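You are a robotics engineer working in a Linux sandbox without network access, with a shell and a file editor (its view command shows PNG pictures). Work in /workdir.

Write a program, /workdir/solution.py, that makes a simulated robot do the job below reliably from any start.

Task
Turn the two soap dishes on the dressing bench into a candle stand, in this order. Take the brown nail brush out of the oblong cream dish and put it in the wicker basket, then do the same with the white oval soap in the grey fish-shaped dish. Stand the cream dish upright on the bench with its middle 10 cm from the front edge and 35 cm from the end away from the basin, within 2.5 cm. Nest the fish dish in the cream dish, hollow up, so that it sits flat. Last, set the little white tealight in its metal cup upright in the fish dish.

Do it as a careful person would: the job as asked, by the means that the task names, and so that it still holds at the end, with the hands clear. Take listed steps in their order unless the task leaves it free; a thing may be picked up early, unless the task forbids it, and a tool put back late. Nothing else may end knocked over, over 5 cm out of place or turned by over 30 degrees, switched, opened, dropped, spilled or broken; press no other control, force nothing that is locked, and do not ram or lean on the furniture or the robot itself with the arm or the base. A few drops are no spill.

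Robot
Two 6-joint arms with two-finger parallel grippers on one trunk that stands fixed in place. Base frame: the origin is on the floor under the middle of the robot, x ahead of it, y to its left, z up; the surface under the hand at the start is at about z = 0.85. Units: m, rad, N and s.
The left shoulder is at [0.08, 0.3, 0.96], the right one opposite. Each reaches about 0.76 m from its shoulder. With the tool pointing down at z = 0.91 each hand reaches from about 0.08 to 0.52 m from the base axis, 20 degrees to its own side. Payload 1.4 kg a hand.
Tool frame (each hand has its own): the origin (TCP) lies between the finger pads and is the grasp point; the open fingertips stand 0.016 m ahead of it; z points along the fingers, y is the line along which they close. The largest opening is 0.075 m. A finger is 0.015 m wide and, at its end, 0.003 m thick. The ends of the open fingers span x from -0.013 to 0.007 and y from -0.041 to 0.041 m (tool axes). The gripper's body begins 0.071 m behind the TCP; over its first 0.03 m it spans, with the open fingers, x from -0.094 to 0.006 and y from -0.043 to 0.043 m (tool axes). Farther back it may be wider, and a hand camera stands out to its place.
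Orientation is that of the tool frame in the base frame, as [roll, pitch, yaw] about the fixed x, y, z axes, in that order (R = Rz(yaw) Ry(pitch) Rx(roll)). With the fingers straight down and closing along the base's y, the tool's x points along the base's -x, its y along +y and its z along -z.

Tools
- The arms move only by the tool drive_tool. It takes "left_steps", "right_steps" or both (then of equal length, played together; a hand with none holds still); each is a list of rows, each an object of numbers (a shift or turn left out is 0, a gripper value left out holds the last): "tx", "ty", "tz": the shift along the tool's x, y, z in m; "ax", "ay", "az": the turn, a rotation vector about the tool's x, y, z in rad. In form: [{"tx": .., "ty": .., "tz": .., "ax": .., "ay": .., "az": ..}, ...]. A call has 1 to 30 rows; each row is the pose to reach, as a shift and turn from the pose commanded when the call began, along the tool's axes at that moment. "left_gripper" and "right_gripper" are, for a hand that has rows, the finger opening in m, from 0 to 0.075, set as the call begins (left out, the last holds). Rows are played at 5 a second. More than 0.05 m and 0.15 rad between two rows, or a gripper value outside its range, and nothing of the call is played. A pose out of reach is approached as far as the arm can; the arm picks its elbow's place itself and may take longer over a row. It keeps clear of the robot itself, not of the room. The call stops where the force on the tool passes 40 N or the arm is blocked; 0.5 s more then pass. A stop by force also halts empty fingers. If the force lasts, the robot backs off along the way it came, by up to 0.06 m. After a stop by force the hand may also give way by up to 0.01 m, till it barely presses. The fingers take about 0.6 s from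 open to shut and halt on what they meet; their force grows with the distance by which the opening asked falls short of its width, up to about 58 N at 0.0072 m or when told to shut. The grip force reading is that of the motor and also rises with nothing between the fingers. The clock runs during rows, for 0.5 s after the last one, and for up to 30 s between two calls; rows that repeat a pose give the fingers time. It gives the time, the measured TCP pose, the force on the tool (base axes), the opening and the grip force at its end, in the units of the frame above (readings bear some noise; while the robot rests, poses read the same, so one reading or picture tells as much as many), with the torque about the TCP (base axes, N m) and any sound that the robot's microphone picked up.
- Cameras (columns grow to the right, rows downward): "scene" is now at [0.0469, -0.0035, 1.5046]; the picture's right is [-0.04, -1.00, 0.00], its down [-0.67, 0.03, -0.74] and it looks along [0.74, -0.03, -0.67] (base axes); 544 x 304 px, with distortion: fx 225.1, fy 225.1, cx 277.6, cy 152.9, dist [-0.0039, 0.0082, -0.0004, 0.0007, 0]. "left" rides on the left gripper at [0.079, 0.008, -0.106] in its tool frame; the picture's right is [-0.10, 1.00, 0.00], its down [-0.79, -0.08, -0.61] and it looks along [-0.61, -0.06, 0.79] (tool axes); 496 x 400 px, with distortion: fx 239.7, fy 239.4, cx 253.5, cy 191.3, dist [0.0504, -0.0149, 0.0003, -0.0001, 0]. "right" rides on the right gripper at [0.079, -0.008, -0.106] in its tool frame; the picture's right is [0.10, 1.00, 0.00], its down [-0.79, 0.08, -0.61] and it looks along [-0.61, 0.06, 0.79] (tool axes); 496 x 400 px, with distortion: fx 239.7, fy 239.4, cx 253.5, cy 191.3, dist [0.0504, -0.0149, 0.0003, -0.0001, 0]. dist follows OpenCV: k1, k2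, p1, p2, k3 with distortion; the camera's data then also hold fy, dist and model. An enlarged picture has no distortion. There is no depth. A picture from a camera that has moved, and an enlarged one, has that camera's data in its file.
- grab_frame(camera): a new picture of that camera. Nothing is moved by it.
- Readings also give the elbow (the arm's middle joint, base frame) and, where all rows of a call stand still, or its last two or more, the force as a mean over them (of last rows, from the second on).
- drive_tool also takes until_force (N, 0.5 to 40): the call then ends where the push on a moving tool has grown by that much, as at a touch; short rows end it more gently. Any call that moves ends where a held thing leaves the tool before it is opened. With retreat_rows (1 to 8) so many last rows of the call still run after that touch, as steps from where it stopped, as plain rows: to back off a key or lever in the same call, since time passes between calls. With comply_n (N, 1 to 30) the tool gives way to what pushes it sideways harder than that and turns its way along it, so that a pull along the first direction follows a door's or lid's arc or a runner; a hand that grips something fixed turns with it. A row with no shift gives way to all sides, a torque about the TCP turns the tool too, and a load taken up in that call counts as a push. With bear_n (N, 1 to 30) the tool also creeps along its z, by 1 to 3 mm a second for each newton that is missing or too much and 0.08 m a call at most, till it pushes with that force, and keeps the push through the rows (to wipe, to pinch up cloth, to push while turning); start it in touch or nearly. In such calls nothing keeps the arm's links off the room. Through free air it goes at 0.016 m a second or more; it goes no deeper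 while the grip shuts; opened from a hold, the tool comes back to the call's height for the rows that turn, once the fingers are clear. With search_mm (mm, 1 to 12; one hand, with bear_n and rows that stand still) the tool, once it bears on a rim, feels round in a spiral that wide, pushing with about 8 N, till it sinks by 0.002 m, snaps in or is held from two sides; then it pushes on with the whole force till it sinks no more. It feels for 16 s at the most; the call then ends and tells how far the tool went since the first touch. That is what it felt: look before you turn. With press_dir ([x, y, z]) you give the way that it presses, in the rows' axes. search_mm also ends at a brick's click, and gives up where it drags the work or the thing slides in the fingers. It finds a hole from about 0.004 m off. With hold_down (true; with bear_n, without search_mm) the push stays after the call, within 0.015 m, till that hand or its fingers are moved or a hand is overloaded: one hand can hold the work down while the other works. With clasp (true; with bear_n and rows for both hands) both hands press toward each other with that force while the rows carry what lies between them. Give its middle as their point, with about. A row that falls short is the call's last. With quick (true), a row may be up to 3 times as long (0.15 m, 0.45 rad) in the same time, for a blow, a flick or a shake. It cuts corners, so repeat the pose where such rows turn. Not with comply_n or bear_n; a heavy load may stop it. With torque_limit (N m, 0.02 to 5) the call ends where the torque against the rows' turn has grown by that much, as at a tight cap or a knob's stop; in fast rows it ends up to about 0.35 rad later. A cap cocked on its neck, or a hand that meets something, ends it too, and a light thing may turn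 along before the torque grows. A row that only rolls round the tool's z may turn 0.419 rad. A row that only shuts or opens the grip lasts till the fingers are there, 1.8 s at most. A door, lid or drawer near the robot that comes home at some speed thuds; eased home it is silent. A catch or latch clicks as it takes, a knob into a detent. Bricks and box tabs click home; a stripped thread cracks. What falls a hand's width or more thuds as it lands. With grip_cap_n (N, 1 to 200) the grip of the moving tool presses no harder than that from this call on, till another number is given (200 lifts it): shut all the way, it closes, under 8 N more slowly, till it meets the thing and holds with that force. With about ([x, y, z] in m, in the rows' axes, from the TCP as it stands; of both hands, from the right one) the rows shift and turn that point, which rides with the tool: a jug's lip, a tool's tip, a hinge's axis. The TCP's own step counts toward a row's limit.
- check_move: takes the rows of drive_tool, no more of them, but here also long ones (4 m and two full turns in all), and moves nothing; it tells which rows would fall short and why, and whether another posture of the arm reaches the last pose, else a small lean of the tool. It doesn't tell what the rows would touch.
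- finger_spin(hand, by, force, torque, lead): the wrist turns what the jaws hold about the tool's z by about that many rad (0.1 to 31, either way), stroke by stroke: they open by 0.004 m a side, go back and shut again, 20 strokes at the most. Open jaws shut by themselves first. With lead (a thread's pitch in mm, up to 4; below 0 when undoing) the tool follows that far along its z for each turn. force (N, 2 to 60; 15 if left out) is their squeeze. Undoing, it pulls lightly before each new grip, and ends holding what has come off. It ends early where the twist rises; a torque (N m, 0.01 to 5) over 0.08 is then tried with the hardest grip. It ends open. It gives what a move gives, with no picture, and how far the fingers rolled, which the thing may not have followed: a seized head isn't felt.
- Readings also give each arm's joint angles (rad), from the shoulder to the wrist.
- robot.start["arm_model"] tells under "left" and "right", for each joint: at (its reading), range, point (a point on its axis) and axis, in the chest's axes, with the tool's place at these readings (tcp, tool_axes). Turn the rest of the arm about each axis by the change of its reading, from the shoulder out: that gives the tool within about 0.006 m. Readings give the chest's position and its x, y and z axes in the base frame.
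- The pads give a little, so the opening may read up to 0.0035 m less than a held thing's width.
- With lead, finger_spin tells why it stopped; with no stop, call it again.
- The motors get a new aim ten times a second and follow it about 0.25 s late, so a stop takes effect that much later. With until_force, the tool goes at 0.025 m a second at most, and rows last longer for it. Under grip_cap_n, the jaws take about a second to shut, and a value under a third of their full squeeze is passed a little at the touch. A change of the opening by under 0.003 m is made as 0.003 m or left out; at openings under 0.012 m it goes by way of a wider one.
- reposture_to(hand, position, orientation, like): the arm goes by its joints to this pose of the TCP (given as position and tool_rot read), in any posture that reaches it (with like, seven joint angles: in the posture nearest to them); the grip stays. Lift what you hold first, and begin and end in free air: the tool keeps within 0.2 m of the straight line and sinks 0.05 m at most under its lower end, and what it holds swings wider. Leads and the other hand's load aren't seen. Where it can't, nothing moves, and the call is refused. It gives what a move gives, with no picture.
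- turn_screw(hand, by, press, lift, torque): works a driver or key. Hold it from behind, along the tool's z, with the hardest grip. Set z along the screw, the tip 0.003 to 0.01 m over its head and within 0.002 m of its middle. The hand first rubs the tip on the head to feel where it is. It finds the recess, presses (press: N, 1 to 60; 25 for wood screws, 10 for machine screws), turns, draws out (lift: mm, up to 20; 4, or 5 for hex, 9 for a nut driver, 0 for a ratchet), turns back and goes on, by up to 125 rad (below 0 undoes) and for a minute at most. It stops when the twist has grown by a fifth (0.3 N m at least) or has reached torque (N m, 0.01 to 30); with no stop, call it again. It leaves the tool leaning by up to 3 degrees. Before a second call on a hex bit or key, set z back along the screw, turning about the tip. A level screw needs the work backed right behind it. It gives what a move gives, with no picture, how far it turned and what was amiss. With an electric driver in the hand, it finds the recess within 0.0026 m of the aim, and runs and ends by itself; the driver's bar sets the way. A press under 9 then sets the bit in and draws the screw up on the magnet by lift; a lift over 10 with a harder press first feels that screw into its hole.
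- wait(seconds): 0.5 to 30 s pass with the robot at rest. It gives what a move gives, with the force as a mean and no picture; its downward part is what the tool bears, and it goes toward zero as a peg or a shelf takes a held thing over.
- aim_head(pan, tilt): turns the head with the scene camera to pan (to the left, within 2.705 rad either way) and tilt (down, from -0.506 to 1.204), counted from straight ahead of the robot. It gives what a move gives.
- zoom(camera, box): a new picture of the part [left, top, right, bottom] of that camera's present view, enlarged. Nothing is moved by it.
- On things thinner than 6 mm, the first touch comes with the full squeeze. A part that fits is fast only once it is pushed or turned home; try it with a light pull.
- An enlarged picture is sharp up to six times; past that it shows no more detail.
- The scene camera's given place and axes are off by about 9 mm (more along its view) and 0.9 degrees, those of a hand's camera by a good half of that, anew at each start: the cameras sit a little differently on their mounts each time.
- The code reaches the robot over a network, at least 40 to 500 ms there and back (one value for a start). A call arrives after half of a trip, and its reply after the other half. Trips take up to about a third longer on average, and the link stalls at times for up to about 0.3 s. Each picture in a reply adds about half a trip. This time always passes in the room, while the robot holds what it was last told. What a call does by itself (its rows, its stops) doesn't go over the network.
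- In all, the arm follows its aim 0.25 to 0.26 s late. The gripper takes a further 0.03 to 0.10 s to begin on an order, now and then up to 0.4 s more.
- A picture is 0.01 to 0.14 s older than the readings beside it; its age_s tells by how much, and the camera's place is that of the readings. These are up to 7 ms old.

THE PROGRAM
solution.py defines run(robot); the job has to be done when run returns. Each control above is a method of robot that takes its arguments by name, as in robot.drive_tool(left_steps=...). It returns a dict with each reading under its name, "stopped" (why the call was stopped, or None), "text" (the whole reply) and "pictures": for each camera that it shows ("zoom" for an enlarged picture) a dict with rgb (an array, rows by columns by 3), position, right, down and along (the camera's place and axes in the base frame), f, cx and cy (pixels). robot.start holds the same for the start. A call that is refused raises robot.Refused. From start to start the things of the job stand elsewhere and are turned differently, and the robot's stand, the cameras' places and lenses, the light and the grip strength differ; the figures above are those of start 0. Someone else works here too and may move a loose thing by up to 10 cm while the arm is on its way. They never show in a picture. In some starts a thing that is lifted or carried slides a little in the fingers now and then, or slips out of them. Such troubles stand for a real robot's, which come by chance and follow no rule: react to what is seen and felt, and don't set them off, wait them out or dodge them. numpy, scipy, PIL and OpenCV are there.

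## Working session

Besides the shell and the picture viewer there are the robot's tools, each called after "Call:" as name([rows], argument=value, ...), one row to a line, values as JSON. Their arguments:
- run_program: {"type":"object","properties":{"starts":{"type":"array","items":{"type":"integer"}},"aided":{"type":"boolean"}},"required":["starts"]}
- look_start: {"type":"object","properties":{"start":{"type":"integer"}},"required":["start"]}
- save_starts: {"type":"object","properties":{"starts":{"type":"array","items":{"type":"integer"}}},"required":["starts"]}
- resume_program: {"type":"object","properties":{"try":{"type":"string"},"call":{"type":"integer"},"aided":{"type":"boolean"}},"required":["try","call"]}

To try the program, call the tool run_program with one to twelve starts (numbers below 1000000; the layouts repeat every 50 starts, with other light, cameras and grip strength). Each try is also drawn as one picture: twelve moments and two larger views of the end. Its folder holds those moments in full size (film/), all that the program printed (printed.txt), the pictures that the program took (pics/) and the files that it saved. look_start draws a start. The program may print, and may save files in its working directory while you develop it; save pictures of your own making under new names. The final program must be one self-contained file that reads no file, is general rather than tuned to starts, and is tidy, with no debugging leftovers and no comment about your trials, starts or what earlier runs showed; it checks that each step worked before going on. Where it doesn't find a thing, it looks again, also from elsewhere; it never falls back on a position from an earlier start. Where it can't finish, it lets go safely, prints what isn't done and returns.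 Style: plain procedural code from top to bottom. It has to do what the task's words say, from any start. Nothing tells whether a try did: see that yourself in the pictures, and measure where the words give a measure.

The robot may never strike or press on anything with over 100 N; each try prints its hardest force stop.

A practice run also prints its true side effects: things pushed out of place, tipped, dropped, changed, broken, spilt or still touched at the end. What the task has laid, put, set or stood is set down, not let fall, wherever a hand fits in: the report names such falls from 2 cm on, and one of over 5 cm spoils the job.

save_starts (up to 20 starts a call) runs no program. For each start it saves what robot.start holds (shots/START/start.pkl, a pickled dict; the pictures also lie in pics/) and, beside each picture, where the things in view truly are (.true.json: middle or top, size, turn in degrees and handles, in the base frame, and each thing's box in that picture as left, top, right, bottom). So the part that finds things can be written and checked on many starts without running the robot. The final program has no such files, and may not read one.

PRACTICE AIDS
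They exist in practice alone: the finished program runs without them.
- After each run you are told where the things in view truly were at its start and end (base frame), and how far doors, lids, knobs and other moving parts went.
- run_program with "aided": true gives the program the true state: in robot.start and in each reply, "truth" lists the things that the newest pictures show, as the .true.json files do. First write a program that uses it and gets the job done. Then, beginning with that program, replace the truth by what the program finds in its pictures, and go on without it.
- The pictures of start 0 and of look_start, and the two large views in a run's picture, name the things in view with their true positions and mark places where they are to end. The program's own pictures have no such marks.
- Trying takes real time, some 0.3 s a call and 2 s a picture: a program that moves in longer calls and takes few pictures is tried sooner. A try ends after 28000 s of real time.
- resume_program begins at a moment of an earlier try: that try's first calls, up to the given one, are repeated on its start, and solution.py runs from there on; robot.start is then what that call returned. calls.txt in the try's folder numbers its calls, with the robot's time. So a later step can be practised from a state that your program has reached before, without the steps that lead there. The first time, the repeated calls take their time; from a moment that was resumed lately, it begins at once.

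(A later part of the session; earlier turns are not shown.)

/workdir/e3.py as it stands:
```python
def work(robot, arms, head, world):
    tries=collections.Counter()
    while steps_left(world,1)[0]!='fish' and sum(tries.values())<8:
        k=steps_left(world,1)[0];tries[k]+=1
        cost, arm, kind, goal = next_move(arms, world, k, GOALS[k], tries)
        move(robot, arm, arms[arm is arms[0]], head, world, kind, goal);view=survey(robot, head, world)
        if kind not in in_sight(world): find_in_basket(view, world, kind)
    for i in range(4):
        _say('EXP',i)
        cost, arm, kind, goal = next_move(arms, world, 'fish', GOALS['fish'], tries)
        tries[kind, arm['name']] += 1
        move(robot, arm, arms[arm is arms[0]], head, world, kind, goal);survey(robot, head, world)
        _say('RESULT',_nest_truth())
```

```bash
cd /workdir; ls; wc -l p1.py p2.py p3.py p4.py dev.py e3.py; cat mk.sh; cat p4.py
```

```text
D.pkl
D2.pkl
S.pkl
S2.pkl
V.pkl
__pycache__
a.txt
b.txt
cnt
dbg.py
dev.py
e1.py
e2.py
e3.py
e4.py
ex.py
exlib.py
final.py
grid.py
kin.py
lib.py
mk.sh
mont.py
o.png
old
p1.py
p1_keep.py
p1_param.py
p2.py
p3.py
p4.py
pics
reach.py
runs
shots
sl.sh
solution.py
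sr.sh
start0
sub.py
t1.py
t10.py
t11.py
t12.py
t13.py
t14.py
t15.py
t16.py
t17.py
t18.py
t19.py
t2.py
t20.py
t21.py
t22.py
t23.py
t24.py
t25.py
t26.py
t27.py
t28.py
t29.py
t3.py
t30.py
t31.py
t32.py
t4.py
t5.py
t6.py
t7.py
t8.py
t9.py
tab.py
vis.py
  477 p1.py
  188 p2.py
  197 p3.py
  509 p4.py
   90 dev.py
   13 e3.py
 1474 total
cat p1.py p2.py p3.py p4.py > final.py; cat final.py dev.py > solution.py; python3 -m py_compile solution.py && python3 -m pyflakes final.py 2>/dev/null; true

# ---------------------------------------------------------------- finding the things

FOUND = dict(basket=0.45, cream=0.58, fish=0.55, brush=0.6, soap=0.62, tealight=0.7)
WHOLE_BENCH = (0.3, -0.48), (0.85, 0.48)


def apart(a, b):
    return np.linalg.norm(a[:2, 3] - b[:2, 3])


def lies_in(world, kind, holder):
    return kind in world and holder in world and holder in FLOORS and LAYERS.index(kind) > LAYERS.index(holder) and \
        (np.abs(apply(inv(world[holder]), [world[kind][:3, 3]])[0, :2]) < FLOORS[holder][1:]).all()


def in_sight(world):
    """The known things but for those in the basket, whose walls hide them."""
    return [kind for kind in world if kind == 'bench' or not lies_in(world, kind, 'basket')]


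def stand_on_support(eye, world, kind):
    """Slide a thing along the line of sight till it stands on the bench or on the floor of what holds it."""
    pose, foot = world[kind], BENCH_Z
    for holder in FLOORS:
        if lies_in(world, kind, holder):
            foot = world[holder][2, 3] + (NESTED_HEIGHT if kind == 'fish' else FLOORS[holder][0])
    foot += 0.0015 * (kind == 'brush')
    sight = pose[:3, 3] + [0, 0, EDGE_HEIGHT[kind]] - eye
    x, y, _ = eye + sight * (foot + EDGE_HEIGHT[kind] - eye[2]) / sight[2]
    world[kind] = standing(x, y, foot, yaw_of(pose))


def fit_world(view, world, loose, spread, camera):
    """Fit the things in sight, and the camera, to a picture. The loose ones may be a centimetre off."""
    kinds = in_sight(world)
    things = [(kind, world[kind], np.array([0.003, 0, 0, 0, 0, 0.01]) if kind == 'bench'
               else sliding(kind, 0.01 if kind in loose else 0.002)) for kind in kinds]
    poses, matches, remaining = fit(view, things, spread, [camera] + [world[kind] for kind in kinds], (4,) + FINE)
    return poses[0], remaining, dict(zip(kinds, poses[1:])), dict(zip(kinds, matches))


def find_again(view, world, kind, region):
    """Search a picture for a thing and enter it in the world. What lay in the basket has moved with it."""
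    match, pose = search(view, kind, BENCH_Z + 0.005 * (kind != 'basket'), *region)
    if match < FOUND[kind]:
        return False
    contents = {other: inv(world[kind]) @ world[other] for other in LAYERS if kind == 'basket' and lies_in(world, other, kind)}
    world[kind] = pose
    stand_on_support(view['pose'][:3, 3], world, kind)
    world.update({other: world[kind] @ inside for other, inside in contents.items()})
    return True


def find_in_basket(view, world, kind):
    """Against the wicker the brush shows as a patch of half its warmth and the soap as one without any."""
    if GOALS[kind][0] != 'basket':
        return False
    grid = np.dstack(np.meshgrid(np.arange(-0.12, 0.12, 0.002), np.arange(-0.08, 0.08, 0.002), [0.03], indexing='ij'))
    grid = apply(world['basket'], grid)
    pixels = project(view, grid)
    free = cv2.erode(np.uint8(sample(view['free'], pixels) > 0.99), np.ones((9, 9), np.uint8)) > 0
    warmth = cv2.blur(sample(view['maps'], pixels)[..., 1], (9, 9))
    patch = free & (warmth < dict(brush=0.58, soap=0.2)[kind] * np.median(warmth[free])) if free.any() else free
    if patch.sum() < 15:
        return False
    if not lies_in(world, kind, 'basket'):
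        world[kind] = standing(*grid[patch].mean(0)[:2], BENCH_Z + FLOORS['basket'][0], 0)
    return True

# ---------------------------------------------------------------- the hand cameras

def hand_view(robot, arm):
    """A picture of the hand's camera, placed where the camera is believed to be. Nothing above the fingertips
    is the hand, however dark. What the hand holds is measured, unless it is the featureless soap, and blanked out."""
    view = make_view(robot.grab_frame(camera=arm['name'])['pictures'][arm['name']])
    arm['read'] = view['pose'] @ inv(arm['given mount'])
    view['pose'] = arm['mount']
    view['free'][14:int(project(view, [[0, 0, 0.016]])[0, 1]) - 10, 16:-16] = 1
    kind, in_hand = arm['held'] or (None, None)
    if kind == 'tealight':
        arm['held'] = kind, locate_by_wick(view, in_hand, unit(-where(arm)[2, :3] * [1, 0, 1]))
    elif kind in ('brush', 'cream', 'fish'):
        pose, match = locate(view, kind, in_hand, [0.004, 0.0015, 0.004, 0.1 if kind in RIMS else 0.03, 0.1, 0.05], np.zeros(3))
        if match > 0.5:
            arm['held'] = kind, pose
    arm['view'] = dict(blanked(view, [arm['held']] if arm['held'] else []), pose=where(arm) @ arm['mount'])
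    return arm['view']


def calibrate_mount(robot, arm):
    """Find where the camera sits on the hand from the outline of the open fingers."""
    view = hand_view(robot, arm)
    view = dict(view, pose=arm['mount'], free=np.ones_like(view['free']))
    poses, [(match, _)], _ = fit(view, [('fingers', np.eye(4), np.zeros(6))], np.diag(np.repeat([0.005, 0.007], 3) ** 2),
                                 widths=(10, 6, 3, 1.5, 1))
    if match > 0.6:
        arm['mount'] = poses[0]
    return match > 0.6


def camera_doubt(arm):
    """How the camera's pose follows the arm's error, and that error's covariance after one more move."""
    slopes = slopes_of(lambda error: true_pose(arm, joints_now(arm), error) @ arm['mount'], arm['error'])
    return slopes, arm['spread'] + np.diag(np.repeat([0.002, 0.006, 0.002, 0.0, 0.0005], 3) ** 2)


def learn_from(arm, camera, remaining):
    """Correct the arm's error so that its camera is where a picture shows it to be."""
    slopes, spread = camera_doubt(arm)
    gain = spread @ slopes.T @ inv(slopes @ spread @ slopes.T)
    for _ in range(2):
        arm['error'] = arm['error'] + gain @ step_between(where(arm) @ arm['mount'], camera)
    arm['spread'] = spread - gain @ slopes @ spread + gain @ remaining @ gain.T
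    arm['view']['pose'] = camera


def look(robot, arm, world):
    """Take a picture with the hand's camera, and correct from it both the arm and the places of the things.
    A thing that is not where it was is sought around there. Gives how well each thing matches."""
    view = hand_view(robot, arm)
    slopes, spread = camera_doubt(arm)
    spread = slopes @ spread @ slopes.T
    camera = likeliest_camera(view, [(kind, world[kind], None) for kind in in_sight(world)], 2 * spread)
    camera, remaining, poses, matches = fit_world(view, world, [], spread, camera)
    moved = [kind for kind in LAYERS if kind in matches and matches[kind][1] > 0.6 and matches[kind][0] < FOUND[kind] - 0.15
             and find_again(dict(view, pose=camera), world, kind, world[kind][:2, 3] + [[-0.12], [0.12]])]
    if moved:
        camera, remaining, poses, matches = fit_world(view, world, moved, spread, camera)
    clear = {kind: poses[kind] for kind, (match, _) in matches.items() if kind != 'bench' and match > max(FOUND[kind] - 0.15, 0.4)}
    if clear:
        learn_from(arm, camera, remaining)
        world.update(clear)
    return collections.defaultdict(float, {kind: match for kind, (match, _) in matches.items()})

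# ---------------------------------------------------------------- the head camera

def enlarged(robot, camera, x, y, width):
    """An enlarged picture of a camera; its middle and its width are tangents of the angle of view."""
    lens = robot.start['pictures'][camera]
    size = lens['rgb'].shape[1::-1]
    half = 0.5 * width * np.array(size) / size[0]
    box = np.array([lens['cx'], lens['cy']] * 2) + lens['f'] * np.r_[[x, y] - half, [x, y] + half]
    return robot.zoom(camera=camera, box=[int(side) for side in np.clip(box, 0, size * 2)])['pictures']['zoom']


def head_view(robot, head):
    """The bench as the head's camera sees it, pieced together from enlarged pictures."""
    zoomed, centre = 610.0, np.array([530.0, 300.0])
    canvas = np.zeros((560, 1060, 3), np.uint8)
    for x, y in ((-0.435, -0.25), (0.435, -0.25), (-0.435, 0.22), (0.435, 0.22)):
        part = enlarged(robot, 'scene', x, y, 0.89)
        scale = zoomed / part['f']
        mapping = np.c_[scale * np.eye(2), centre - scale * np.array([part['cx'], part['cy']])]
        cv2.warpAffine(part['rgb'], mapping, canvas.shape[1::-1], canvas, cv2.INTER_CUBIC, cv2.BORDER_TRANSPARENT)
    view = make_view(dict(part, rgb=canvas, f=zoomed, cx=centre[0], cy=centre[1]))
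    return dict(view, pose=head.setdefault('pose', view['pose']))


def watch_nest(robot, camera, camera_pose, world, fish, slack):
    """Measure the fish dish against the cream dish under it, in one sharp picture.
    Gives its pose, and whether both dishes showed."""
    x, y, depth = apply(inv(camera_pose) @ fish, [[-0.01, 0, 0.02]])[0]
    view = dict(make_view(enlarged(robot, camera, x / depth, y / depth, max(0.5, 0.24 / depth))), pose=camera_pose)
    (_, cream), [(cream_match, _)], _ = fit(blanked(view, [('fish', fish)]), [('cream', world['cream'], sliding('cream', 0.003))])
    view['pose'] = world['cream'] @ inv(cream) @ view['pose']
    fish, match = locate(view, 'fish', fish, slack, apply(fish, [[0, 0, 0.029]])[0])
    return fish, min(match, cream_match) > 0.45


def measure_nest(robot, head, world):
    """Find out how the fish dish leans where it lies in the cream dish."""
    level = standing(*world['fish'][:2, 3], BENCH_Z + NESTED_HEIGHT - 0.001, yaw_of(world['fish']))
    world['fish'] = watch_nest(robot, 'scene', head['pose'], world, level, [0.004, 0.004, 0.001, 0.03, 0.1, 0.05])[0]


def shows_to_head(robot, head, world, kind):
    """Whether the head's camera shows a thing, where it was or elsewhere."""
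    view = head_view(robot, head)
    return fit_world(view, world, [], None, view['pose'])[3][kind][0] > FOUND[kind] - 0.1 or find_again(view, world, kind, WHOLE_BENCH)


def level_head(view, head, world):
    """Correct the head camera's height and lean from the sizes and shapes of the things on the bench."""
    kinds = [kind for kind in LAYERS if kind in world]
    poses, _, _ = fit(view, [(kind, world[kind], sliding(kind, 0.02)) for kind in kinds],
                      np.diag([1e-4, 1e-4, 0.008, 0.01, 0.01, 1e-4]) ** 2, widths=(3, 2, 1.5, 0.9, 0.9))
    head['pose'] = poses[0]
    world.update(zip(kinds, poses[1:]))


def survey(robot, head, world):
    """Bring the world up to date with the head's camera. A thing that doesn't show is struck out."""
    view = head_view(robot, head)
    matches = fit_world(view, world, LAYERS, None, view['pose'])[3] if world else {}
    lost = [kind for kind in LAYERS if kind not in world or kind in matches and matches[kind][0] < FOUND[kind] - 0.1]
    for kind in lost:
        if not find_again(view, world, kind, WHOLE_BENCH) and kind != 'basket':
            world.pop(kind, None)
    if 'cream' not in world and 'fish' in world:
        trial = dict(world, cream=standing(*world['fish'][:2, 3], BENCH_Z, yaw_of(world['fish'])))
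        stand_on_support(view['pose'][:3, 3], trial, 'fish')
        if fit_world(view, trial, LAYERS, None, view['pose'])[3]['cream'][0] > 0.5:
            world.update(trial)
    if world:
        poses = fit_world(view, world, LAYERS, None, view['pose'])[2]
        world.update({kind: poses[kind] for kind in LAYERS if kind in poses})
    if lies_in(world, 'fish', 'cream'):
        measure_nest(robot, head, world)
    return view


def first_survey(robot):
    """Find the things and the bench's corner, with the head turned another way for as long as one is missing."""
    results = []
    for pan, tilt in ((0.0, 0.95), (0.12, 0.88), (-0.15, 1.0), (0.0, 0.85)):
        robot.aim_head(pan=pan, tilt=tilt)
        head, world = {}, {}
        for _ in range(2):
            view = survey(robot, head, world)
            if len(world) >= 3:
                level_head(view, head, world)
            if len(world) == len(LAYERS):
                break
        if world:
            corner = find_bench_corner(dict(view, pose=head['pose']), max(pose[1, 3] for pose in world.values()) + 0.04)
            world.update({} if corner is None else dict(bench=corner))
        if len(world) > len(LAYERS):
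            return head, world
        results.append((len(world) + 9 * ('bench' in world and 'basket' in world), pan, tilt, head, world))
    _, pan, tilt, head, world = max(results, key=lambda result: result[0])
    robot.aim_head(pan=pan, tilt=tilt)
    return head, world

# ---------------------------------------------------------------- handling

PARKED = np.array([-0.9, -0.115, 1.84, 1.419, np.pi / 2, 0])
TOO_COSTLY = 15
FLAT = np.radians(2.4)


def lifted(pose, rise):
    return nudge(pose, [0, 0, rise, 0, 0, 0])


def drawn_out(pose, distance):
    """A tool pose moved upward along the plane of the finger pads."""
    closing = pose[:3, 1]
    return nudge(pose, np.r_[distance * unit([0, 0, 1] - closing[2] * closing), 0, 0, 0])


def rise(robot, arm, height):
    start = where(arm)
    return follow(robot, arm, [raised(arm, start, part) for part in np.linspace(0, height, 2 + int(height / 0.012))[1:]], 0.07, True)


def come_down(robot, arm, pose):
    """Descend in two stages: the first takes up the joints' slack, so that the second ends where it should."""
    return glide(robot, arm, drawn_out(pose, 0.01)) and glide(robot, arm, pose) and settle(robot, arm, pose)


def park(robot, arm, world):
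    travel(robot, arm, world, true_pose(arm, PARKED))
    set_fingers(robot, arm, FULL_OPENING)
    arm['spread'] = arm['spread'] + 0.05 * FIRST_DOUBT


def is_holding(arm):
    if not arm['held']:
        return False
    width = GRIPS[arm['held'][0]][1]
    return abs(arm['opening'] - width) < (0.0026 if arm['held'][0] in RIMS else 0.008)


def aim_at(robot, arm, world, kind, goal):
    """Bring the open hand over a thing, looking at it on the way and from there. Gives the grasp, or None."""
    for _ in range(3):
        grasp, cost = choose_grasp(arm, world, kind, goal)
        lookout = viewpoint(arm, world, apply(world[kind], body_points(kind)), world[kind] @ grasp)
        if cost > TOO_COSTLY or not travel(robot, arm, world, lookout):
            return None
        if look(robot, arm, world)[kind] < 0.4:
            arm['spread'] = arm['spread'] + 0.5 * FIRST_DOUBT
            return None
        grasp, cost = choose_grasp(arm, world, kind, goal)
        before = world[kind]
        set_fingers(robot, arm, GRIPS[kind][0])
        if cost > TOO_COSTLY or not travel(robot, arm, world, drawn_out(before @ grasp, 0.03)):
            return None
        if look(robot, arm, world)[kind] > 0.3 and apart(before, world[kind]) < 0.008:
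            return grasp
    return None


def grip(robot, arm, world, kind, grasp):
    if grasp is None or not come_down(robot, arm, world[kind] @ grasp):
        return False
    set_fingers(robot, arm, 0, GRIPS[kind][2])
    arm['held'] = kind, inv(grasp)
    del world[kind]
    return is_holding(arm)


def release(robot, arm, world):
    """Open the fingers a little. The thing is taken to lie right under them till a picture tells more."""
    kind, in_hand = arm['held']
    world[kind] = where(arm) @ in_hand
    stand_on_support(world[kind][:3, 3] + [0, 0, 1], world, kind)
    set_fingers(robot, arm, min(arm['opening'] + 0.014, FULL_OPENING))
    arm['held'] = None


def take_post(robot, helper, arm, world):
    """Bring the idle hand's camera to where it sees the cream dish from the side."""
    aside = world['cream'][:3, 1] * np.sign(world['cream'][1, 1]) * helper['side']
    x, y, _ = where(arm)[:3, 3] + 0.2 * aside
    return travel(robot, helper, world, tool_pose((x, y, BENCH_Z + 0.145), np.arctan2(-aside[1], -aside[0]), 0.62))


def steer_into_nest(robot, arm, helper, head, world, seat):
    """Bring the fish dish to just above the very middle of the cream dish's rim; nowhere else does it rest flat.
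    The head's camera shows best how far it is off sideways, the idle hand's how far lengthwise and in height."""
    if not take_post(robot, helper, arm, world):
        return False
    look(robot, helper, dict(world))
    if not come_down(robot, arm, lifted(world['cream'] @ seat @ inv(arm['held'][1]), 0.005)):
        return False
    look(robot, arm, world)
    fish, _ = watch_nest(robot, 'scene', head['pose'], world, where(arm) @ arm['held'][1], [0.001, 0.002, 0.001, 0.01, 0.01, 0.02])
    for attempt in range(6):
        fish, seen = watch_nest(robot, helper['name'], helper['view']['pose'], world, fish, [0.002, 0.0005, 0.002, 0.01, 0.01, 0.01])
        if not seen:
            return False
        aim, in_hand = lifted(world['cream'] @ seat, 0.002), inv(where(arm)) @ fish
        tolerance = np.array([0.0003, 0.0018, 0.0012, 0.02, 0.02, 0.04]) * (1 + 0.15 * attempt)

        def miss():
            return step_between(inv(aim) @ where(arm) @ in_hand, np.eye(4))
        if (np.abs(miss()) < tolerance).all():
            break
        for _ in range(3):
            if (np.abs(miss()) < tolerance + [0.0007, 0, 0, 0, 0, 0]).all():
                break
            if not dab(robot, arm, aim @ inv(in_hand)):
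                return False
        if not sidle(robot, arm, (where(arm) @ in_hand)[:3, 3], aim[:3, 0], np.clip(miss()[0], -0.0015, 0.0015)):
            return False
        fish = where(arm) @ in_hand
    return is_holding(arm)


def put_down(robot, arm, helper, head, world, goal):
    """Carry the held thing over its goal, make sure from there that the goal is still in place, and set it down."""
    support = goal[0]
    look(robot, arm, world)
    for _ in range(3):
        seat, cost = choose_place(arm, world, goal)
        before, pose = world[support], world[support] @ seat @ inv(arm['held'][1])
        if cost > TOO_COSTLY or not travel(robot, arm, world, lifted(pose, 0.11 if support == 'basket' else 0.035)):
            return
        if look(robot, arm, world)[support] < 0.3 and support in ('basket', 'fish') and not shows_to_head(robot, head, world, support):
            return
        if apart(before, world[support]) < 0.01:
            break
    else:
        return
    pose = world[support] @ seat @ inv(arm['held'][1])
    if support == 'cream':
        arrived = steer_into_nest(robot, arm, helper, head, world, seat)
    else:
        arrived = (support != 'basket' or travel(robot, arm, world, lifted(pose, 0.025))) and come_down(robot, arm, lifted(pose, 0.002))
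    if arrived:
        release(robot, arm, world)
    if support == 'cream':
        park(robot, helper, world)


def spare_goals(world, kind):
    """The roomiest spot along the bench's front on either side of the stand's place."""
    found = []
    for distances in (np.arange(0.19, 0.08, -0.02), np.arange(0.51, 0.72, 0.02)):
        spots = np.array([frame((0.1, -distance, 0)) for distance in distances])
        clouds = apply(world['bench'] @ spots, body_points(kind))
        cost = dread(gaps(world, clouds, [kind]), 0.025).sum(0) + np.abs(distances - 0.35)
        found.append((cost.min(), ('bench', spots[cost.argmin()])))
    return [goal for _, goal in sorted(found, key=lambda hit: hit[0])]


def move(robot, arm, helper, head, world, kind, goal):
    """Take a thing to a goal, or else to a spare spot, and bring the empty hand back."""
    if grip(robot, arm, world, kind, aim_at(robot, arm, world, kind, goal)) and rise(robot, arm, 0.02):
        for target in [goal] + spare_goals(world, kind):
            if is_holding(arm):
                put_down(robot, arm, helper, head, world, target)
    if is_holding(arm):
        height = apply(where(arm), moving_points(arm))[:, 2].min() - BENCH_Z
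        glide(robot, arm, lifted(where(arm), -height), until_force=8)
    if arm['held']:
        release(robot, arm, world)
    glide(robot, arm, drawn_out(where(arm), 0.016))
    rise(robot, arm, 0.03)
    park(robot, arm, world)


def seek(robot, arms, world, kind, last_pose):
    """Look for a thing with the hands' cameras: where it last was, in the basket and along the bench."""
    spots = [world['basket']] + [world['bench'] @ frame((0.2, -distance, 0)) for distance in (0.15, 0.4, 0.65)]
    for spot in spots if last_pose is None else [last_pose] + spots:
        x, y = spot[:2, 3]
        arm = arms[int(y < -0.05)]
        near = tool_pose((np.clip(x - 0.05, 0.4, 0.62), y, BENCH_Z + 0.1), np.arctan2(y - SHOULDER[1] * arm['side'], x), 0.7)
        if travel(robot, arm, world, viewpoint(arm, world, oval(0.08, 0.08, BENCH_Z) + [x, y, 0], near)):
            look(robot, arm, world)
        park(robot, arm, world)
        if find_in_basket(arm['view'], world, kind) or find_again(arm['view'], world, kind, spot[:2, 3] + [[-0.17], [0.17]]):
            return

# ---------------------------------------------------------------- the job

# Each step's thing and its goal: what it is to stand on, and where in that one's frame.
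GOALS = dict(brush=('basket', frame((0, 0, FLOORS['basket'][0]))), soap=('basket', frame((0, 0, FLOORS['basket'][0]))),
             cream=('bench', frame((0.10, -0.35, 0))), fish=('cream', frame((0, 0, NESTED_HEIGHT))),
             tealight=('fish', frame((0, 0, FLOORS['fish'][0]))))
STEPS = dict(brush='put the nail brush in the basket', soap='put the soap in the basket',
             cream='stand the cream dish at its place', fish='nest the fish dish flat in the cream dish',
             tealight='set the tealight in the fish dish')


def slide_of(world):
    """How far the nested fish dish's foot lies from the cream dish's middle, lengthwise."""
    return (inv(world['cream']) @ world['fish'])[0, 3]


def tip_of(world):
    """How far from flat the nested fish dish is. As it slips off the rim it leans, and its foot slides along."""
    return max(lean_of(world['fish']), abs(slide_of(world)) / 0.055)


def steps_left(world, most_lean):
    def is_done(kind, support, offset):
        if support == 'basket':
            return lies_in(world, kind, 'basket')
        return kind in world and support in world and apart(world[kind], world[support] @ offset) < 0.018 \
            and (kind != 'fish' or tip_of(world) < most_lean)
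    return [kind for kind, goal in GOALS.items() if not is_done(kind, *goal)]


def best_move(arms, world, kind, goals, tries):
    """The cheapest way of taking a thing to one of the goals: its cost, arm, thing and goal.
    An arm that has tried before is less welcome."""
    return min(((choose_grasp(arm, world, kind, goal)[1] + 0.3 * tries[kind, arm['name']], arm, kind, goal)
                for goal in goals for arm in arms), key=lambda plan: plan[0])


def next_move(arms, world, kind, goal, tries):
    """The move that brings a thing to its goal. Whatever lies on it or in its way goes to a spare spot first,
    and so does the thing itself where no arm can take it all the way."""
    for other in reversed(LAYERS):
        if lies_in(world, other, kind):
            return best_move(arms, world, other, spare_goals(world, other), tries)
    plan = best_move(arms, world, kind, [goal], tries)
    for other in ('tealight', 'fish', 'cream') if plan[0] > 3 else ():
        if other in world and other != goal[0] and apart(world[other], world[kind]) > 0.03 \
                and not any(lies_in(world, content, other) for content in LAYERS):
            cleared = {name: pose for name, pose in world.items() if name != other}
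            if best_move(arms, cleared, kind, [goal], tries)[0] < plan[0] - 2:
                return best_move(arms, world, other, spare_goals(world, other), tries)
    return plan if plan[0] < TOO_COSTLY else best_move(arms, world, kind, spare_goals(world, kind), tries)


def work(robot, arms, head, world):
    """Do the first step that the pictures show undone, till none is left or one keeps failing.
    Where the fish dish has slid toward one end of the cream dish, it is next aimed a little toward the other."""
    tries, last_poses, goals = collections.Counter(), {}, dict(GOALS)
    while True:
        todo = steps_left(world, FLAT if tries['fish'] < 4 else 3 * FLAT)
        if not todo or tries[todo[0]] >= 8:
            return
        tries[todo[0]] += 1
        if todo[0] not in world:
            seek(robot, arms, world, todo[0], last_poses.get(todo[0]))
            if todo[0] not in world:
                return
        cost, arm, kind, goal = next_move(arms, world, todo[0], goals[todo[0]], tries)
        if cost > TOO_COSTLY:
            return
        tries[kind, arm['name']] += 1
        move(robot, arm, arms[arm is arms[0]], head, world, kind, goal)
        last_poses.update(world)
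        view = survey(robot, head, world)
        if kind not in in_sight(world) and not find_in_basket(view, world, kind) and not find_again(view, world, kind, WHOLE_BENCH):
            seek(robot, arms, world, kind, last_poses[kind])
        if kind == 'fish' and lies_in(world, 'fish', 'cream'):
            goals['fish'] = 'cream', goals['fish'][1] @ frame((-0.22 * np.clip(slide_of(world), -0.004, 0.004), 0, 0))


def run(robot):
    arms = [new_arm(name, robot.start) for name in ('left', 'right')]
    for arm in arms:
        up = [raised(arm, where(arm), height) for height in np.arange(0.02, 0.13, 0.02)]
        follow(robot, arm, up + list(np.linspace(up[-1], PARKED, 20)))
        if not calibrate_mount(robot, arm):
            follow(robot, arm, np.linspace(PARKED, PARKED + [0.15, 0, 0, 0, 0, 0.5], 10))
            calibrate_mount(robot, arm)
    head, world = first_survey(robot)
    if 'bench' in world and 'basket' in world:
        work(robot, arms, head, world)
    for kind in steps_left(world, FLAT):
        print('Not done:', STEPS[kind])
```

```bash
cd /workdir; cat p2.py p3.py
```

```text
# ---------------------------------------------------------------- the arms

SHOULDER = np.array([0.06, 0.3, 0.96])
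UPPER_ARM, FOREARM, ELBOW_BEND = 0.264, np.hypot(0.06, 0.245), np.arctan2(0.06, 0.245)
JOINT_POINTS = np.array([[0, 0, 0], [0.02, 0, 0], [0.02, 0, 0.264], [-0.04, 0, 0.509], [-0.04, 0, 0.5829], [-0.04, 0, 0.5829]])
JOINT_LOW = np.array([-2.5, -1.5, 0.5, -1.52, 0.08, -2.03])
JOINT_HIGH = np.array([2.5, 2.0, 3.0, 1.52, 3.06, 2.03])
HEAD = np.array([0.04, 0.0, 1.49])
FULL_OPENING = 0.075
MOST_LAG = 0.045
FIRST_DOUBT = np.diag(np.repeat([0.03, 0.03, 0.012, 0.016, 0.005], 3) ** 2)


def tool_pose(position, heading, tilt, roll=0.0):
    """A tool that points down, leaned by tilt toward heading, and rolled about its fingers. Takes arrays too."""
    angles = np.stack(np.broadcast_arrays(heading, np.pi - tilt, roll), -1)
    pose = np.tile(np.eye(4), angles.shape[:-1] + (1, 1))
    pose[..., :3, :3] = Rotation.from_euler('ZYZ', angles).as_matrix()
    pose[..., :3, 3] = position
    return pose


def forward(side, joints):
    axes = np.array([[0, 0, -side], [0, 1, 0], [0, 1, 0], [0, 1, 0], [-side, 0, 0], [0, 0, -side]])
    pose = frame(SHOULDER * [1, side, 1])
    for point, rotation in zip(JOINT_POINTS, turn(axes * (joints - [0, 0, 0, 0, np.pi / 2, 0])[:, None])):
        pose = pose @ frame(point - rotation @ point, rotation)
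    return pose @ frame((0.004, 0, 0.7493))


def backward(side, pose):
    """Joint angles for one pose or a stack of them, and by how much each lies within the arm's stretch."""
    axes = pose[..., :3, :3]
    wrist = pose[..., :3, 3] - 0.044 * axes[..., 0] - 0.1664 * axes[..., 2] - SHOULDER * [1, side, 1]
    heading = np.arctan2(wrist[..., 1], wrist[..., 0])
    cos, sin = np.cos(heading)[..., None], np.sin(heading)[..., None]
    ahead, aside = cos * axes[..., 0, :] + sin * axes[..., 1, :], cos * axes[..., 1, :] - sin * axes[..., 0, :]
    pitch = np.arctan2(ahead[..., 2], axes[..., 2, 2]) % (2 * np.pi)
    out = np.hypot(wrist[..., 0], wrist[..., 1]) - 0.02 - 0.0739 * np.sin(pitch)
    up = wrist[..., 2] - 0.0739 * np.cos(pitch)
    span = np.hypot(out, up)
    bend = np.arccos(np.clip((span ** 2 - UPPER_ARM ** 2 - FOREARM ** 2) / (2 * UPPER_ARM * FOREARM), -1, 1))
    shoulder = np.arctan2(out, up) - np.arctan2(FOREARM * np.sin(bend), UPPER_ARM + FOREARM * np.cos(bend))
    joints = np.stack([-side * heading, shoulder, bend + ELBOW_BEND, pitch - shoulder - bend - ELBOW_BEND,
                       np.pi / 2 + side * np.arcsin(np.clip(aside[..., 2], -1, 1)),
                       -side * np.arctan2(aside[..., 0], aside[..., 1])], -1)
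    return joints, UPPER_ARM + FOREARM - span


def new_arm(name, reading):
    """An arm's state. Its error holds what the hand camera has shown to be wrong with the readings: six joint
    offsets, a shift and turn of the arm against the head camera's picture of the room, and a shift of the tool."""
    arm = dict(name=name, side=1 if name == 'left' else -1, error=np.zeros(15), spread=FIRST_DOUBT, held=None)
    take_reading(arm, reading)
    arm['aim'] = joints_now(arm)
    arm['mount'] = arm['given mount'] = inv(arm['read']) @ make_view(reading['pictures'][name])['pose']
    return arm


def take_reading(arm, reading):
    name = arm['name']
    arm['read'] = frame(reading[name + '_position'], Rotation.from_euler('xyz', reading[name + '_tool_rot']).as_matrix())
    arm['opening'] = reading[name + '_grip_width']


def room_shift(error):
    return nudge(frame(HEAD), error[6:12]) @ frame(-HEAD)


def true_pose(arm, joints, error=None):
    error = arm['error'] if error is None else error
    return room_shift(error) @ forward(arm['side'], joints + error[:6]) @ frame(error[12:])


def joints_now(arm):
    return backward(arm['side'], arm['read'])[0]


def where(arm):
    return true_pose(arm, joints_now(arm))


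def joints_for(arm, pose):
    """The joint readings that put the tool truly at these poses, and the reach to spare (below 0: out of reach)."""
    joints, spare = backward(arm['side'], inv(room_shift(arm['error'])) @ pose @ frame(-arm['error'][12:]))
    joints = joints - arm['error'][:6]
    room = np.minimum(joints - JOINT_LOW, JOINT_HIGH - joints)
    room[..., 2] = np.where(spare > 0.001, room[..., 2] * 0.7, spare * 10 - 0.1)
    return joints, room.min(-1) * 0.1


def raised(arm, pose, rise):
    """Joint readings for a pose lifted by rise, and leaned outward no more than the arm's reach needs."""
    outward = unit(pose[:2, 3] - SHOULDER[:2] * [1, arm['side']])
    poses = np.tile(nudge(pose, [0, 0, rise, 0, 0, 0]), (70, 1, 1))
    poses[:, :3, :3] = turn(np.arange(70)[:, None] * 0.01 * [outward[1], -outward[0], 0]) @ pose[:3, :3]
    joints, spare = joints_for(arm, poses)
    return np.clip(joints[np.minimum(spare, 0.001).argmax()], JOINT_LOW, JOINT_HIGH)


def drive(robot, arm, aims, **options):
    """Play aims for the joints, one a row. Gives False where the robot stopped short."""
    aims = np.clip(aims, JOINT_LOW - 0.035, JOINT_HIGH + 0.035)
    for part in np.split(aims, range(30, len(aims), 30)):
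        rows = []
        for aim in part:
            relative = inv(forward(arm['side'], arm['aim'])) @ forward(arm['side'], aim)
            rows.append(dict(zip(('tx', 'ty', 'tz', 'ax', 'ay', 'az'), map(float, step_between(np.eye(4), relative)))))
        try:
            reply = robot.drive_tool(**{arm['name'] + '_steps': rows}, **options)
        except robot.Refused:
            return False
        take_reading(arm, reply)
        if reply['stopped'] or 'out of reach' in reply['text']:
            arm['aim'] = joints_now(arm)
            return False
        arm['aim'] = part[-1]
    return True


def follow(robot, arm, path, speed=0.15, keep_lag=False, **options):
    """Move smoothly through closely spaced joint readings, easing in and out.
    With keep_lag the aim stays as far ahead of the joints as friction and load have it now."""
    path = np.array([joints_now(arm)] + list(path))
    poses = [forward(arm['side'], joints) for joints in path]
    steps = np.array([step_between(a, b) for a, b in zip(poses, poses[1:])])
    rows = np.maximum(np.linalg.norm(steps[:, :3], axis=1) / (0.2 * speed), np.linalg.norm(steps[:, 3:], axis=1) / 0.11)
    rows = np.r_[0, np.cumsum(rows + 1e-6)]
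    shares = np.linspace(0, 1, int(1.2 * rows[-1]) + 3)[1:]
    shares = np.r_[shares - 0.2 * np.sin(2 * np.pi * shares) / (2 * np.pi), 1, 1]
    lag = np.clip(arm['aim'] - path[0], -MOST_LAG, MOST_LAG)
    aims = np.stack([np.interp(shares * rows[-1], rows, joint) for joint in path.T], 1)
    return drive(robot, arm, aims + np.outer(1 - shares * (not keep_lag), lag), **options)


def glide(robot, arm, pose, speed=0.04, **options):
    """A short, straight move to a true pose."""
    start = where(arm)
    step = step_between(start, pose)
    shares = np.linspace(0, 1, 3 + int(np.abs(step / np.repeat([0.015, 0.1], 3)).max()))[1:]
    return follow(robot, arm, [raised(arm, nudge(start, share * step), 0) for share in shares], speed, True, **options)


def corrected_aim(arm, pose):
    """The joints' aim with most of what the tool misses a pose by added. Turns that would nearly cancel out
    are left out, since one sticking joint would throw the tool far off."""
    joints, scale = joints_now(arm), np.repeat([0.001, 0.015], 3)
    slopes = slopes_of(lambda angles: true_pose(arm, angles), joints) / scale[:, None]
    step = np.linalg.solve(slopes.T @ slopes + np.eye(6) / 0.012 ** 2, slopes.T @ (step_between(where(arm), pose) / scale))
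    return joints + np.clip(arm['aim'] - joints + step, -MOST_LAG, MOST_LAG)


def settle(robot, arm, pose):
    """Make up for the joints' friction till the tool is at a pose."""
    for _ in range(4):
        if np.linalg.norm(step_between(where(arm), pose)[:3] * [1, 1, 0.7]) < 0.0018:
            break
        if not drive(robot, arm, [corrected_aim(arm, pose)] * 3):
            return False
    return True


def dab(robot, arm, pose):
    """Go up a little and come down again, aiming at a pose. The same way down leaves the same lag in the joints."""
    up = raised(arm, where(arm), 0.014) - joints_now(arm)
    aims = corrected_aim(arm, pose) + np.outer([0.7, 1, 1, 0.8, 0.57, 0.36, 0.14, 0, 0, 0], up)
    return drive(robot, arm, np.r_[[arm['aim'] + 0.35 * up], aims])


def sidle(robot, arm, point, direction, distance):
    """Move a point that rides with the tool by a distance along a direction. Only the arm's upright joint turns:
    it has the least friction, and leaves the height alone."""
    start, point = point @ direction, apply(inv(where(arm)), [point])
    slope = (apply(true_pose(arm, joints_now(arm) + [1e-4, 0, 0, 0, 0, 0]), point)[0] @ direction - start) / 1e-4
    aim = joints_now(arm)
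    for _ in range(6):
        miss = start + distance - apply(where(arm), point)[0] @ direction
        if abs(miss) < 0.00015:
            break
        aim[0] += np.clip(miss / slope, -0.005, 0.005)
        if not drive(robot, arm, [aim] * 2):
            return False
    return True


def set_fingers(robot, arm, opening, squeeze=200):
    return drive(robot, arm, [arm['aim']] * 3, grip_cap_n=squeeze, **{arm['name'] + '_gripper': float(opening)})

# ---------------------------------------------------------------- keeping clear

# Things as obstacles: offset along x, half length, half width and corner radius of the top, its height,
# half the wall's thickness, and the slope of the wall's inner side (None for a solid thing).
SOLIDS = dict(basket=[(0, 0.143, 0.100, 0.028, 0.096, 0.005, 0.17)],
              cream=[(0, 0.061, 0.0435, 0.024, 0.0225, 0.0015, 0.4)],
              fish=[(0, 0.064, 0.043, 0.043, 0.0275, 0.0015, 0.45), (-0.077, 0.013, 0.024, 0.005, 0.026, 0, None)],
              brush=[(0, 0.048, 0.021, 0.004, 0.027, 0, None)],
              soap=[(0, 0.032, 0.023, 0.023, 0.033, 0, None)],
              tealight=[(0, 0.019, 0.019, 0.019, 0.017, 0, None)],
              warmer=[(0, 0.3, 0.3, 0.01, 0.4, 0, None)])
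MIDDLE_HEIGHT = dict(brush=0.0135, soap=0.0165, cream=0.012, fish=0.015, tealight=0.008)


def dotted(paths, spacing=0.012):
    dots = []
    for path in map(np.array, paths):
        for a, b in zip(path, path[1:]):
            dots += list(np.linspace(a, b, 2 + int(np.linalg.norm(b - a) / spacing)))
    return np.unique(np.round(dots, 4), axis=0)


def hand_points(opening):
    """Points along the edges of the fingers, the gripper's body, its camera and the wrist, in the tool frame."""
    depth, thickness = (0.016, 0, -0.026, -0.05, -0.066), np.array([0.003, 0.007, 0.017, 0.027, 0.027])
    paths = [np.c_[edge, side * (opening / 2 + thickness), depth] for side in (-1, 1)
             for edge in ((0.005, 0.006, 0.007, 0.007, 0.007), (-0.006, -0.02, -0.036, -0.088, -0.094))]
    paths += [[(0.007, -0.045, z), (0.007, 0.045, z), (-0.094, 0.045, z), (-0.094, -0.045, z), (0.007, -0.045, z)]
              for z in (-0.072,)]
    paths += [[(0.03 * np.cos(a) - 0.044, 0.03 * np.sin(a), z) for z in (-0.1, -0.17)] for a in (-1, 0, 1, np.pi)]
    paths += [[(-0.01, 0, -0.106), (0.07, 0, -0.104)]]
    paths += [[(x, -0.018, z), (x, 0.018, z)] for x, z in ((0.07, -0.106), (0.09, -0.099), (0.1, -0.122))]
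    return dotted(paths)


def moving_points(arm):
    points = hand_points(arm['opening'])
    return np.r_[points, apply(arm['held'][1], body_points(arm['held'][0]))] if arm['held'] else points


def gaps(world, points, without=()):
    """For each obstacle, how near it the nearest point of each cloud comes (below 0: inside). Floors don't count."""
    places = dict(world, warmer=world['bench'] @ frame((0.29, 0.37, 0)))
    found = []
    for kind in SOLIDS:
        if kind not in places or kind in without:
            continue
        x, y, z = np.moveaxis(apply(inv(places[kind]).astype(np.float32), np.float32(points)), -1, 0)
        for offset, length, width, radius, height, wall, slope in SOLIDS[kind]:
            u, v, up = np.abs(x - offset) - length + radius, np.abs(y) - width + radius, z - height
            out = np.sqrt(np.maximum(u, 0) ** 2 + np.maximum(v, 0) ** 2) + np.minimum(np.maximum(u, v), 0) - radius
            if slope is None:
                inside = np.maximum(up, out)
            else:
                inside = np.where(out * np.sin(slope) + up * np.cos(slope) < 0,
                                  up * np.sin(slope) - out * np.cos(slope), np.sqrt(out ** 2 + up ** 2))
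            found.append(np.where(out < 0, inside, np.sqrt(out ** 2 + np.maximum(up, 0) ** 2)).min(-1) - wall)
    return np.array(found)


def dread(gap, scale):
    """A cost that is 1 at a gap of zero, fades as the gap grows and climbs steeply below zero."""
    return np.exp(-np.maximum(gap, 0) / scale) + 3 * np.maximum(-gap, 0) / scale


def pose_cost(arm, world, poses, points, without=(), scale=0.007):
    """How unwelcome tool poses are: near the arm's limits or its full stretch, or with the given points near an obstacle."""
    joints, spare = joints_for(arm, poses)
    cost = 0.6 * dread(spare, 0.005) + 0.4 * np.exp(-np.maximum(joints[:, 2] - JOINT_LOW[2], 0) / 0.25)
    cost += 0.5 * np.exp(-np.maximum(joints_for(arm, frame((0, 0, 0.02)) @ poses)[1], 0) / 0.008)
    near = cost < 2.9
    clouds = apply(poses[near], points)
    cost[near] += dread(gaps(world, clouds, without), scale).sum(0) + dread(clouds[..., 2].min(-1) - BENCH_Z, scale / 3)
    return np.where(near, cost, cost + 50)

# ---------------------------------------------------------------- ways through the air

def room_along(arm, world, path, points):
    clouds = apply(np.array([true_pose(arm, joints) for joints in path]), points)
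    return min(gaps(world, clouds).min(), clouds[..., 2].min() - BENCH_Z)


def route(arm, world, start, end):
    """Joint readings for the lowest way that goes straight up, across with room to spare, and straight down."""
    points, ways = moving_points(arm), []
    for level in min(start[2, 3], end[2, 3]) + np.arange(0, 0.2, 0.012):
        rises = [max(level - pose[2, 3], 0) for pose in (start, end)]
        across = np.linspace(raised(arm, start, rises[0]), raised(arm, end, rises[1]), 24)
        ways.append((room_along(arm, world, across, points), rises, across))
        if ways[-1][0] > 0.028:
            break
    _, rises, across = max(ways, key=lambda way: way[0] - 0.03 * max(way[1]))
    up, down = ([raised(arm, pose, height) for height in np.arange(0, rise, 0.012)] for pose, rise in zip((start, end), rises))
    return up[1:] + list(across), down[::-1]


def travel(robot, arm, world, pose):
    across, down = route(arm, world, where(arm), pose)
    return follow(robot, arm, across) and (not down or follow(robot, arm, down, 0.1))

# ---------------------------------------------------------------- choosing grasps and places

# For each thing: the fingers' opening on the way in, its width between them, and how hard to squeeze it.
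GRIPS = dict(brush=(0.062, 0.0356, 30), soap=(0.058, 0.045, 40), cream=(0.026, 0.003, 40), fish=(0.026, 0.003, 40),
             tealight=(0.066, 0.038, 10))
# Where a dish's long side is pinched: the middle of its rim (y, z), and the slope of its wall.
RIMS = dict(cream=(0.0434, 0.024, 0.31), fish=(0.043, 0.029, 0.35))


def grasps_of(kind, choices):
    """Tool poses in the thing's frame. A choice holds the heading, the tilt and a shift along the thing
    (for a dish, its sign tells which side is pinched)."""
    heading, tilt, shift = choices[:, :3].T
    if SYMMETRY[kind]:
        heading = np.where(np.cos(heading) > 0, 0, np.pi)
    if kind in RIMS:
        y, z, slope = RIMS[kind]
        side = np.sign(shift)[:, None]
        poses = tool_pose(side * [0, y, 0] + [0, 0, z], heading, tilt)
        poses[:, :3, :3] = turn(side * [-slope, 0, 0]) @ poses[:, :3, :3]
        return poses @ frame((0.002, 0, -0.004))
    height, reach, back = dict(brush=(0.02, 0.012, 0.002), soap=(0.0155, 0, 0.0055), tealight=(0.013, 0, 0.002))[kind]
    return tool_pose(np.outer(shift, [reach, 0, 0]) + [0, 0, height], heading, tilt) @ frame((back, 0, -0.008))


def place_ranges(goal):
    if goal[0] == 'basket':
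        return [(-0.12, 0.12), (-0.08, 0.08), (0.002, 0.03), (-1.3, 1.3), (0, 1.25), (-2.0, 2.0)]
    return [(-np.pi, np.pi)]


def places_of(arm, world, kind, goal, in_hand, choices):
    """Tool poses that put a held thing at its goal, and what each costs. In the basket a choice holds the spot,
    the gap under the thing and the tool's angles; elsewhere the thing's turn about the vertical."""
    hand, support, seat = hand_points(GRIPS[kind][1] + 0.014), goal[0], world[goal[0]] @ goal[1]
    if support == 'basket':
        poses = tool_pose(np.zeros(3), *choices[:, 3:].T)
        things = poses @ in_hand
        middles = apply(things, [[0, 0, MIDDLE_HEIGHT[kind]]])[:, 0]
        lowest = np.minimum(apply(things, body_points(kind))[..., 2].min(1), apply(poses, hand)[..., 2].min(1) - 0.003)
        poses[:, :3, 3] = apply(seat, choices[:, :3]) - np.c_[middles[:, :2], lowest]
        fall = choices[:, 2] + middles[:, 2] - lowest - MIDDLE_HEIGHT[kind]
        cost = 0.35 * (fall / 0.015) ** 2 + 10 * np.maximum(np.abs(choices[:, :2]) - [0.1, 0.06], 0).sum(1)
    else:
        angle, cost = choices[:, 0], np.zeros(len(choices))
        if kind in RIMS:
            angle = np.round(angle / np.pi) * np.pi + 0.25 * np.sin(2 * angle) * (support == 'bench')
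            cost = 3 * np.sin(angle) ** 2
        things = np.tile(seat, (len(choices), 1, 1))
        things[:, :3, :3] = things[:, :3, :3] @ turn(np.outer(angle, [0, 0, 1]))
        poses = things @ inv(in_hand)
    passed = (kind,) if support in ('basket', 'bench') else (kind, 'cream', 'fish')
    cost += dread(gaps(world, apply(poses @ in_hand, body_points(kind)), passed), 0.007).sum(0)
    return poses, cost + pose_cost(arm, world, poses, hand, [kind]) + 0.2 * (1 + poses[:, 2, 2])


def choose_grasp(arm, world, kind, goal):
    """The grasp, in the thing's frame, that suits both picking it up and putting it at its goal; and its cost."""
    hand = hand_points(GRIPS[kind][0])

    def cost(choices):
        grasps = grasps_of(kind, choices)
        total = pose_cost(arm, world, world[kind] @ grasps, hand, [kind]) + 0.3 * choices[:, 1] ** 2
        total += 0.05 * choices[:, 2] ** 2 * (kind == 'brush')
        fair = total < 20
        total[fair] += places_of(arm, world, kind, goal, inv(grasps[fair]), choices[fair, 3:])[1]
        return np.where(fair, total, total + 200)
    choice, least = cheapest(cost, scatter([(-np.pi, np.pi), (-0.5, 1.1), (-1, 1)] + place_ranges(goal), 12000), 60)
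    return grasps_of(kind, choice[None])[0], least


def choose_place(arm, world, goal):
    """Where the held thing is to lie, in the frame of its support; and the cost."""
    kind, in_hand = arm['held']
    choice, least = cheapest(lambda choices: places_of(arm, world, kind, goal, in_hand, choices)[1],
                             scatter(place_ranges(goal), 8000 if goal[0] == 'basket' else 400), 50)
    return inv(world[goal[0]]) @ places_of(arm, world, kind, goal, in_hand, choice[None])[0][0] @ in_hand, least


def viewpoint(arm, world, targets, near):
    """A tool pose close to another, from which the hand's camera has a good look at some points."""
    near_joints = joints_for(arm, near)[0]
    points, view = moving_points(arm), arm['view']
    free = cv2.blur(np.pad(view['free'][12:-12, 12:-12], 12), (15, 15))

    def cost(choices):
        poses = np.tile(near, (len(choices), 1, 1))
        poses[:, :3, 3] += choices[:, :3]
        poses[:, :3, :3] = turn(choices[:, 3:]) @ near[:3, :3]
        cameras = poses @ arm['mount']
        sight = cameras[:, :3, 3] - targets.mean(0)
        total = 3 * (1 - sample(free, project(view, targets, cameras)).mean(1)) + 2 * (1 - unit(sight)[:, 2])
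        total += 0.5 * np.sum((joints_for(arm, poses)[0] - near_joints) ** 2, 1) + 5 * np.linalg.norm(choices[:, :3], axis=1)
        return total + 2 * pose_cost(arm, world, poses, np.r_[points, points[points[:, 2] > -0.01] + [0, 0, 0.015]], (), 0.012)
    choice, _ = cheapest(cost, scatter([(-0.1, 0.1), (-0.1, 0.1), (0.035, 0.12), (-0.6, 0.6), (-0.6, 0.6), (-0.5, 0.5)], 2000), 20)
    return nudge(near, choice)
```

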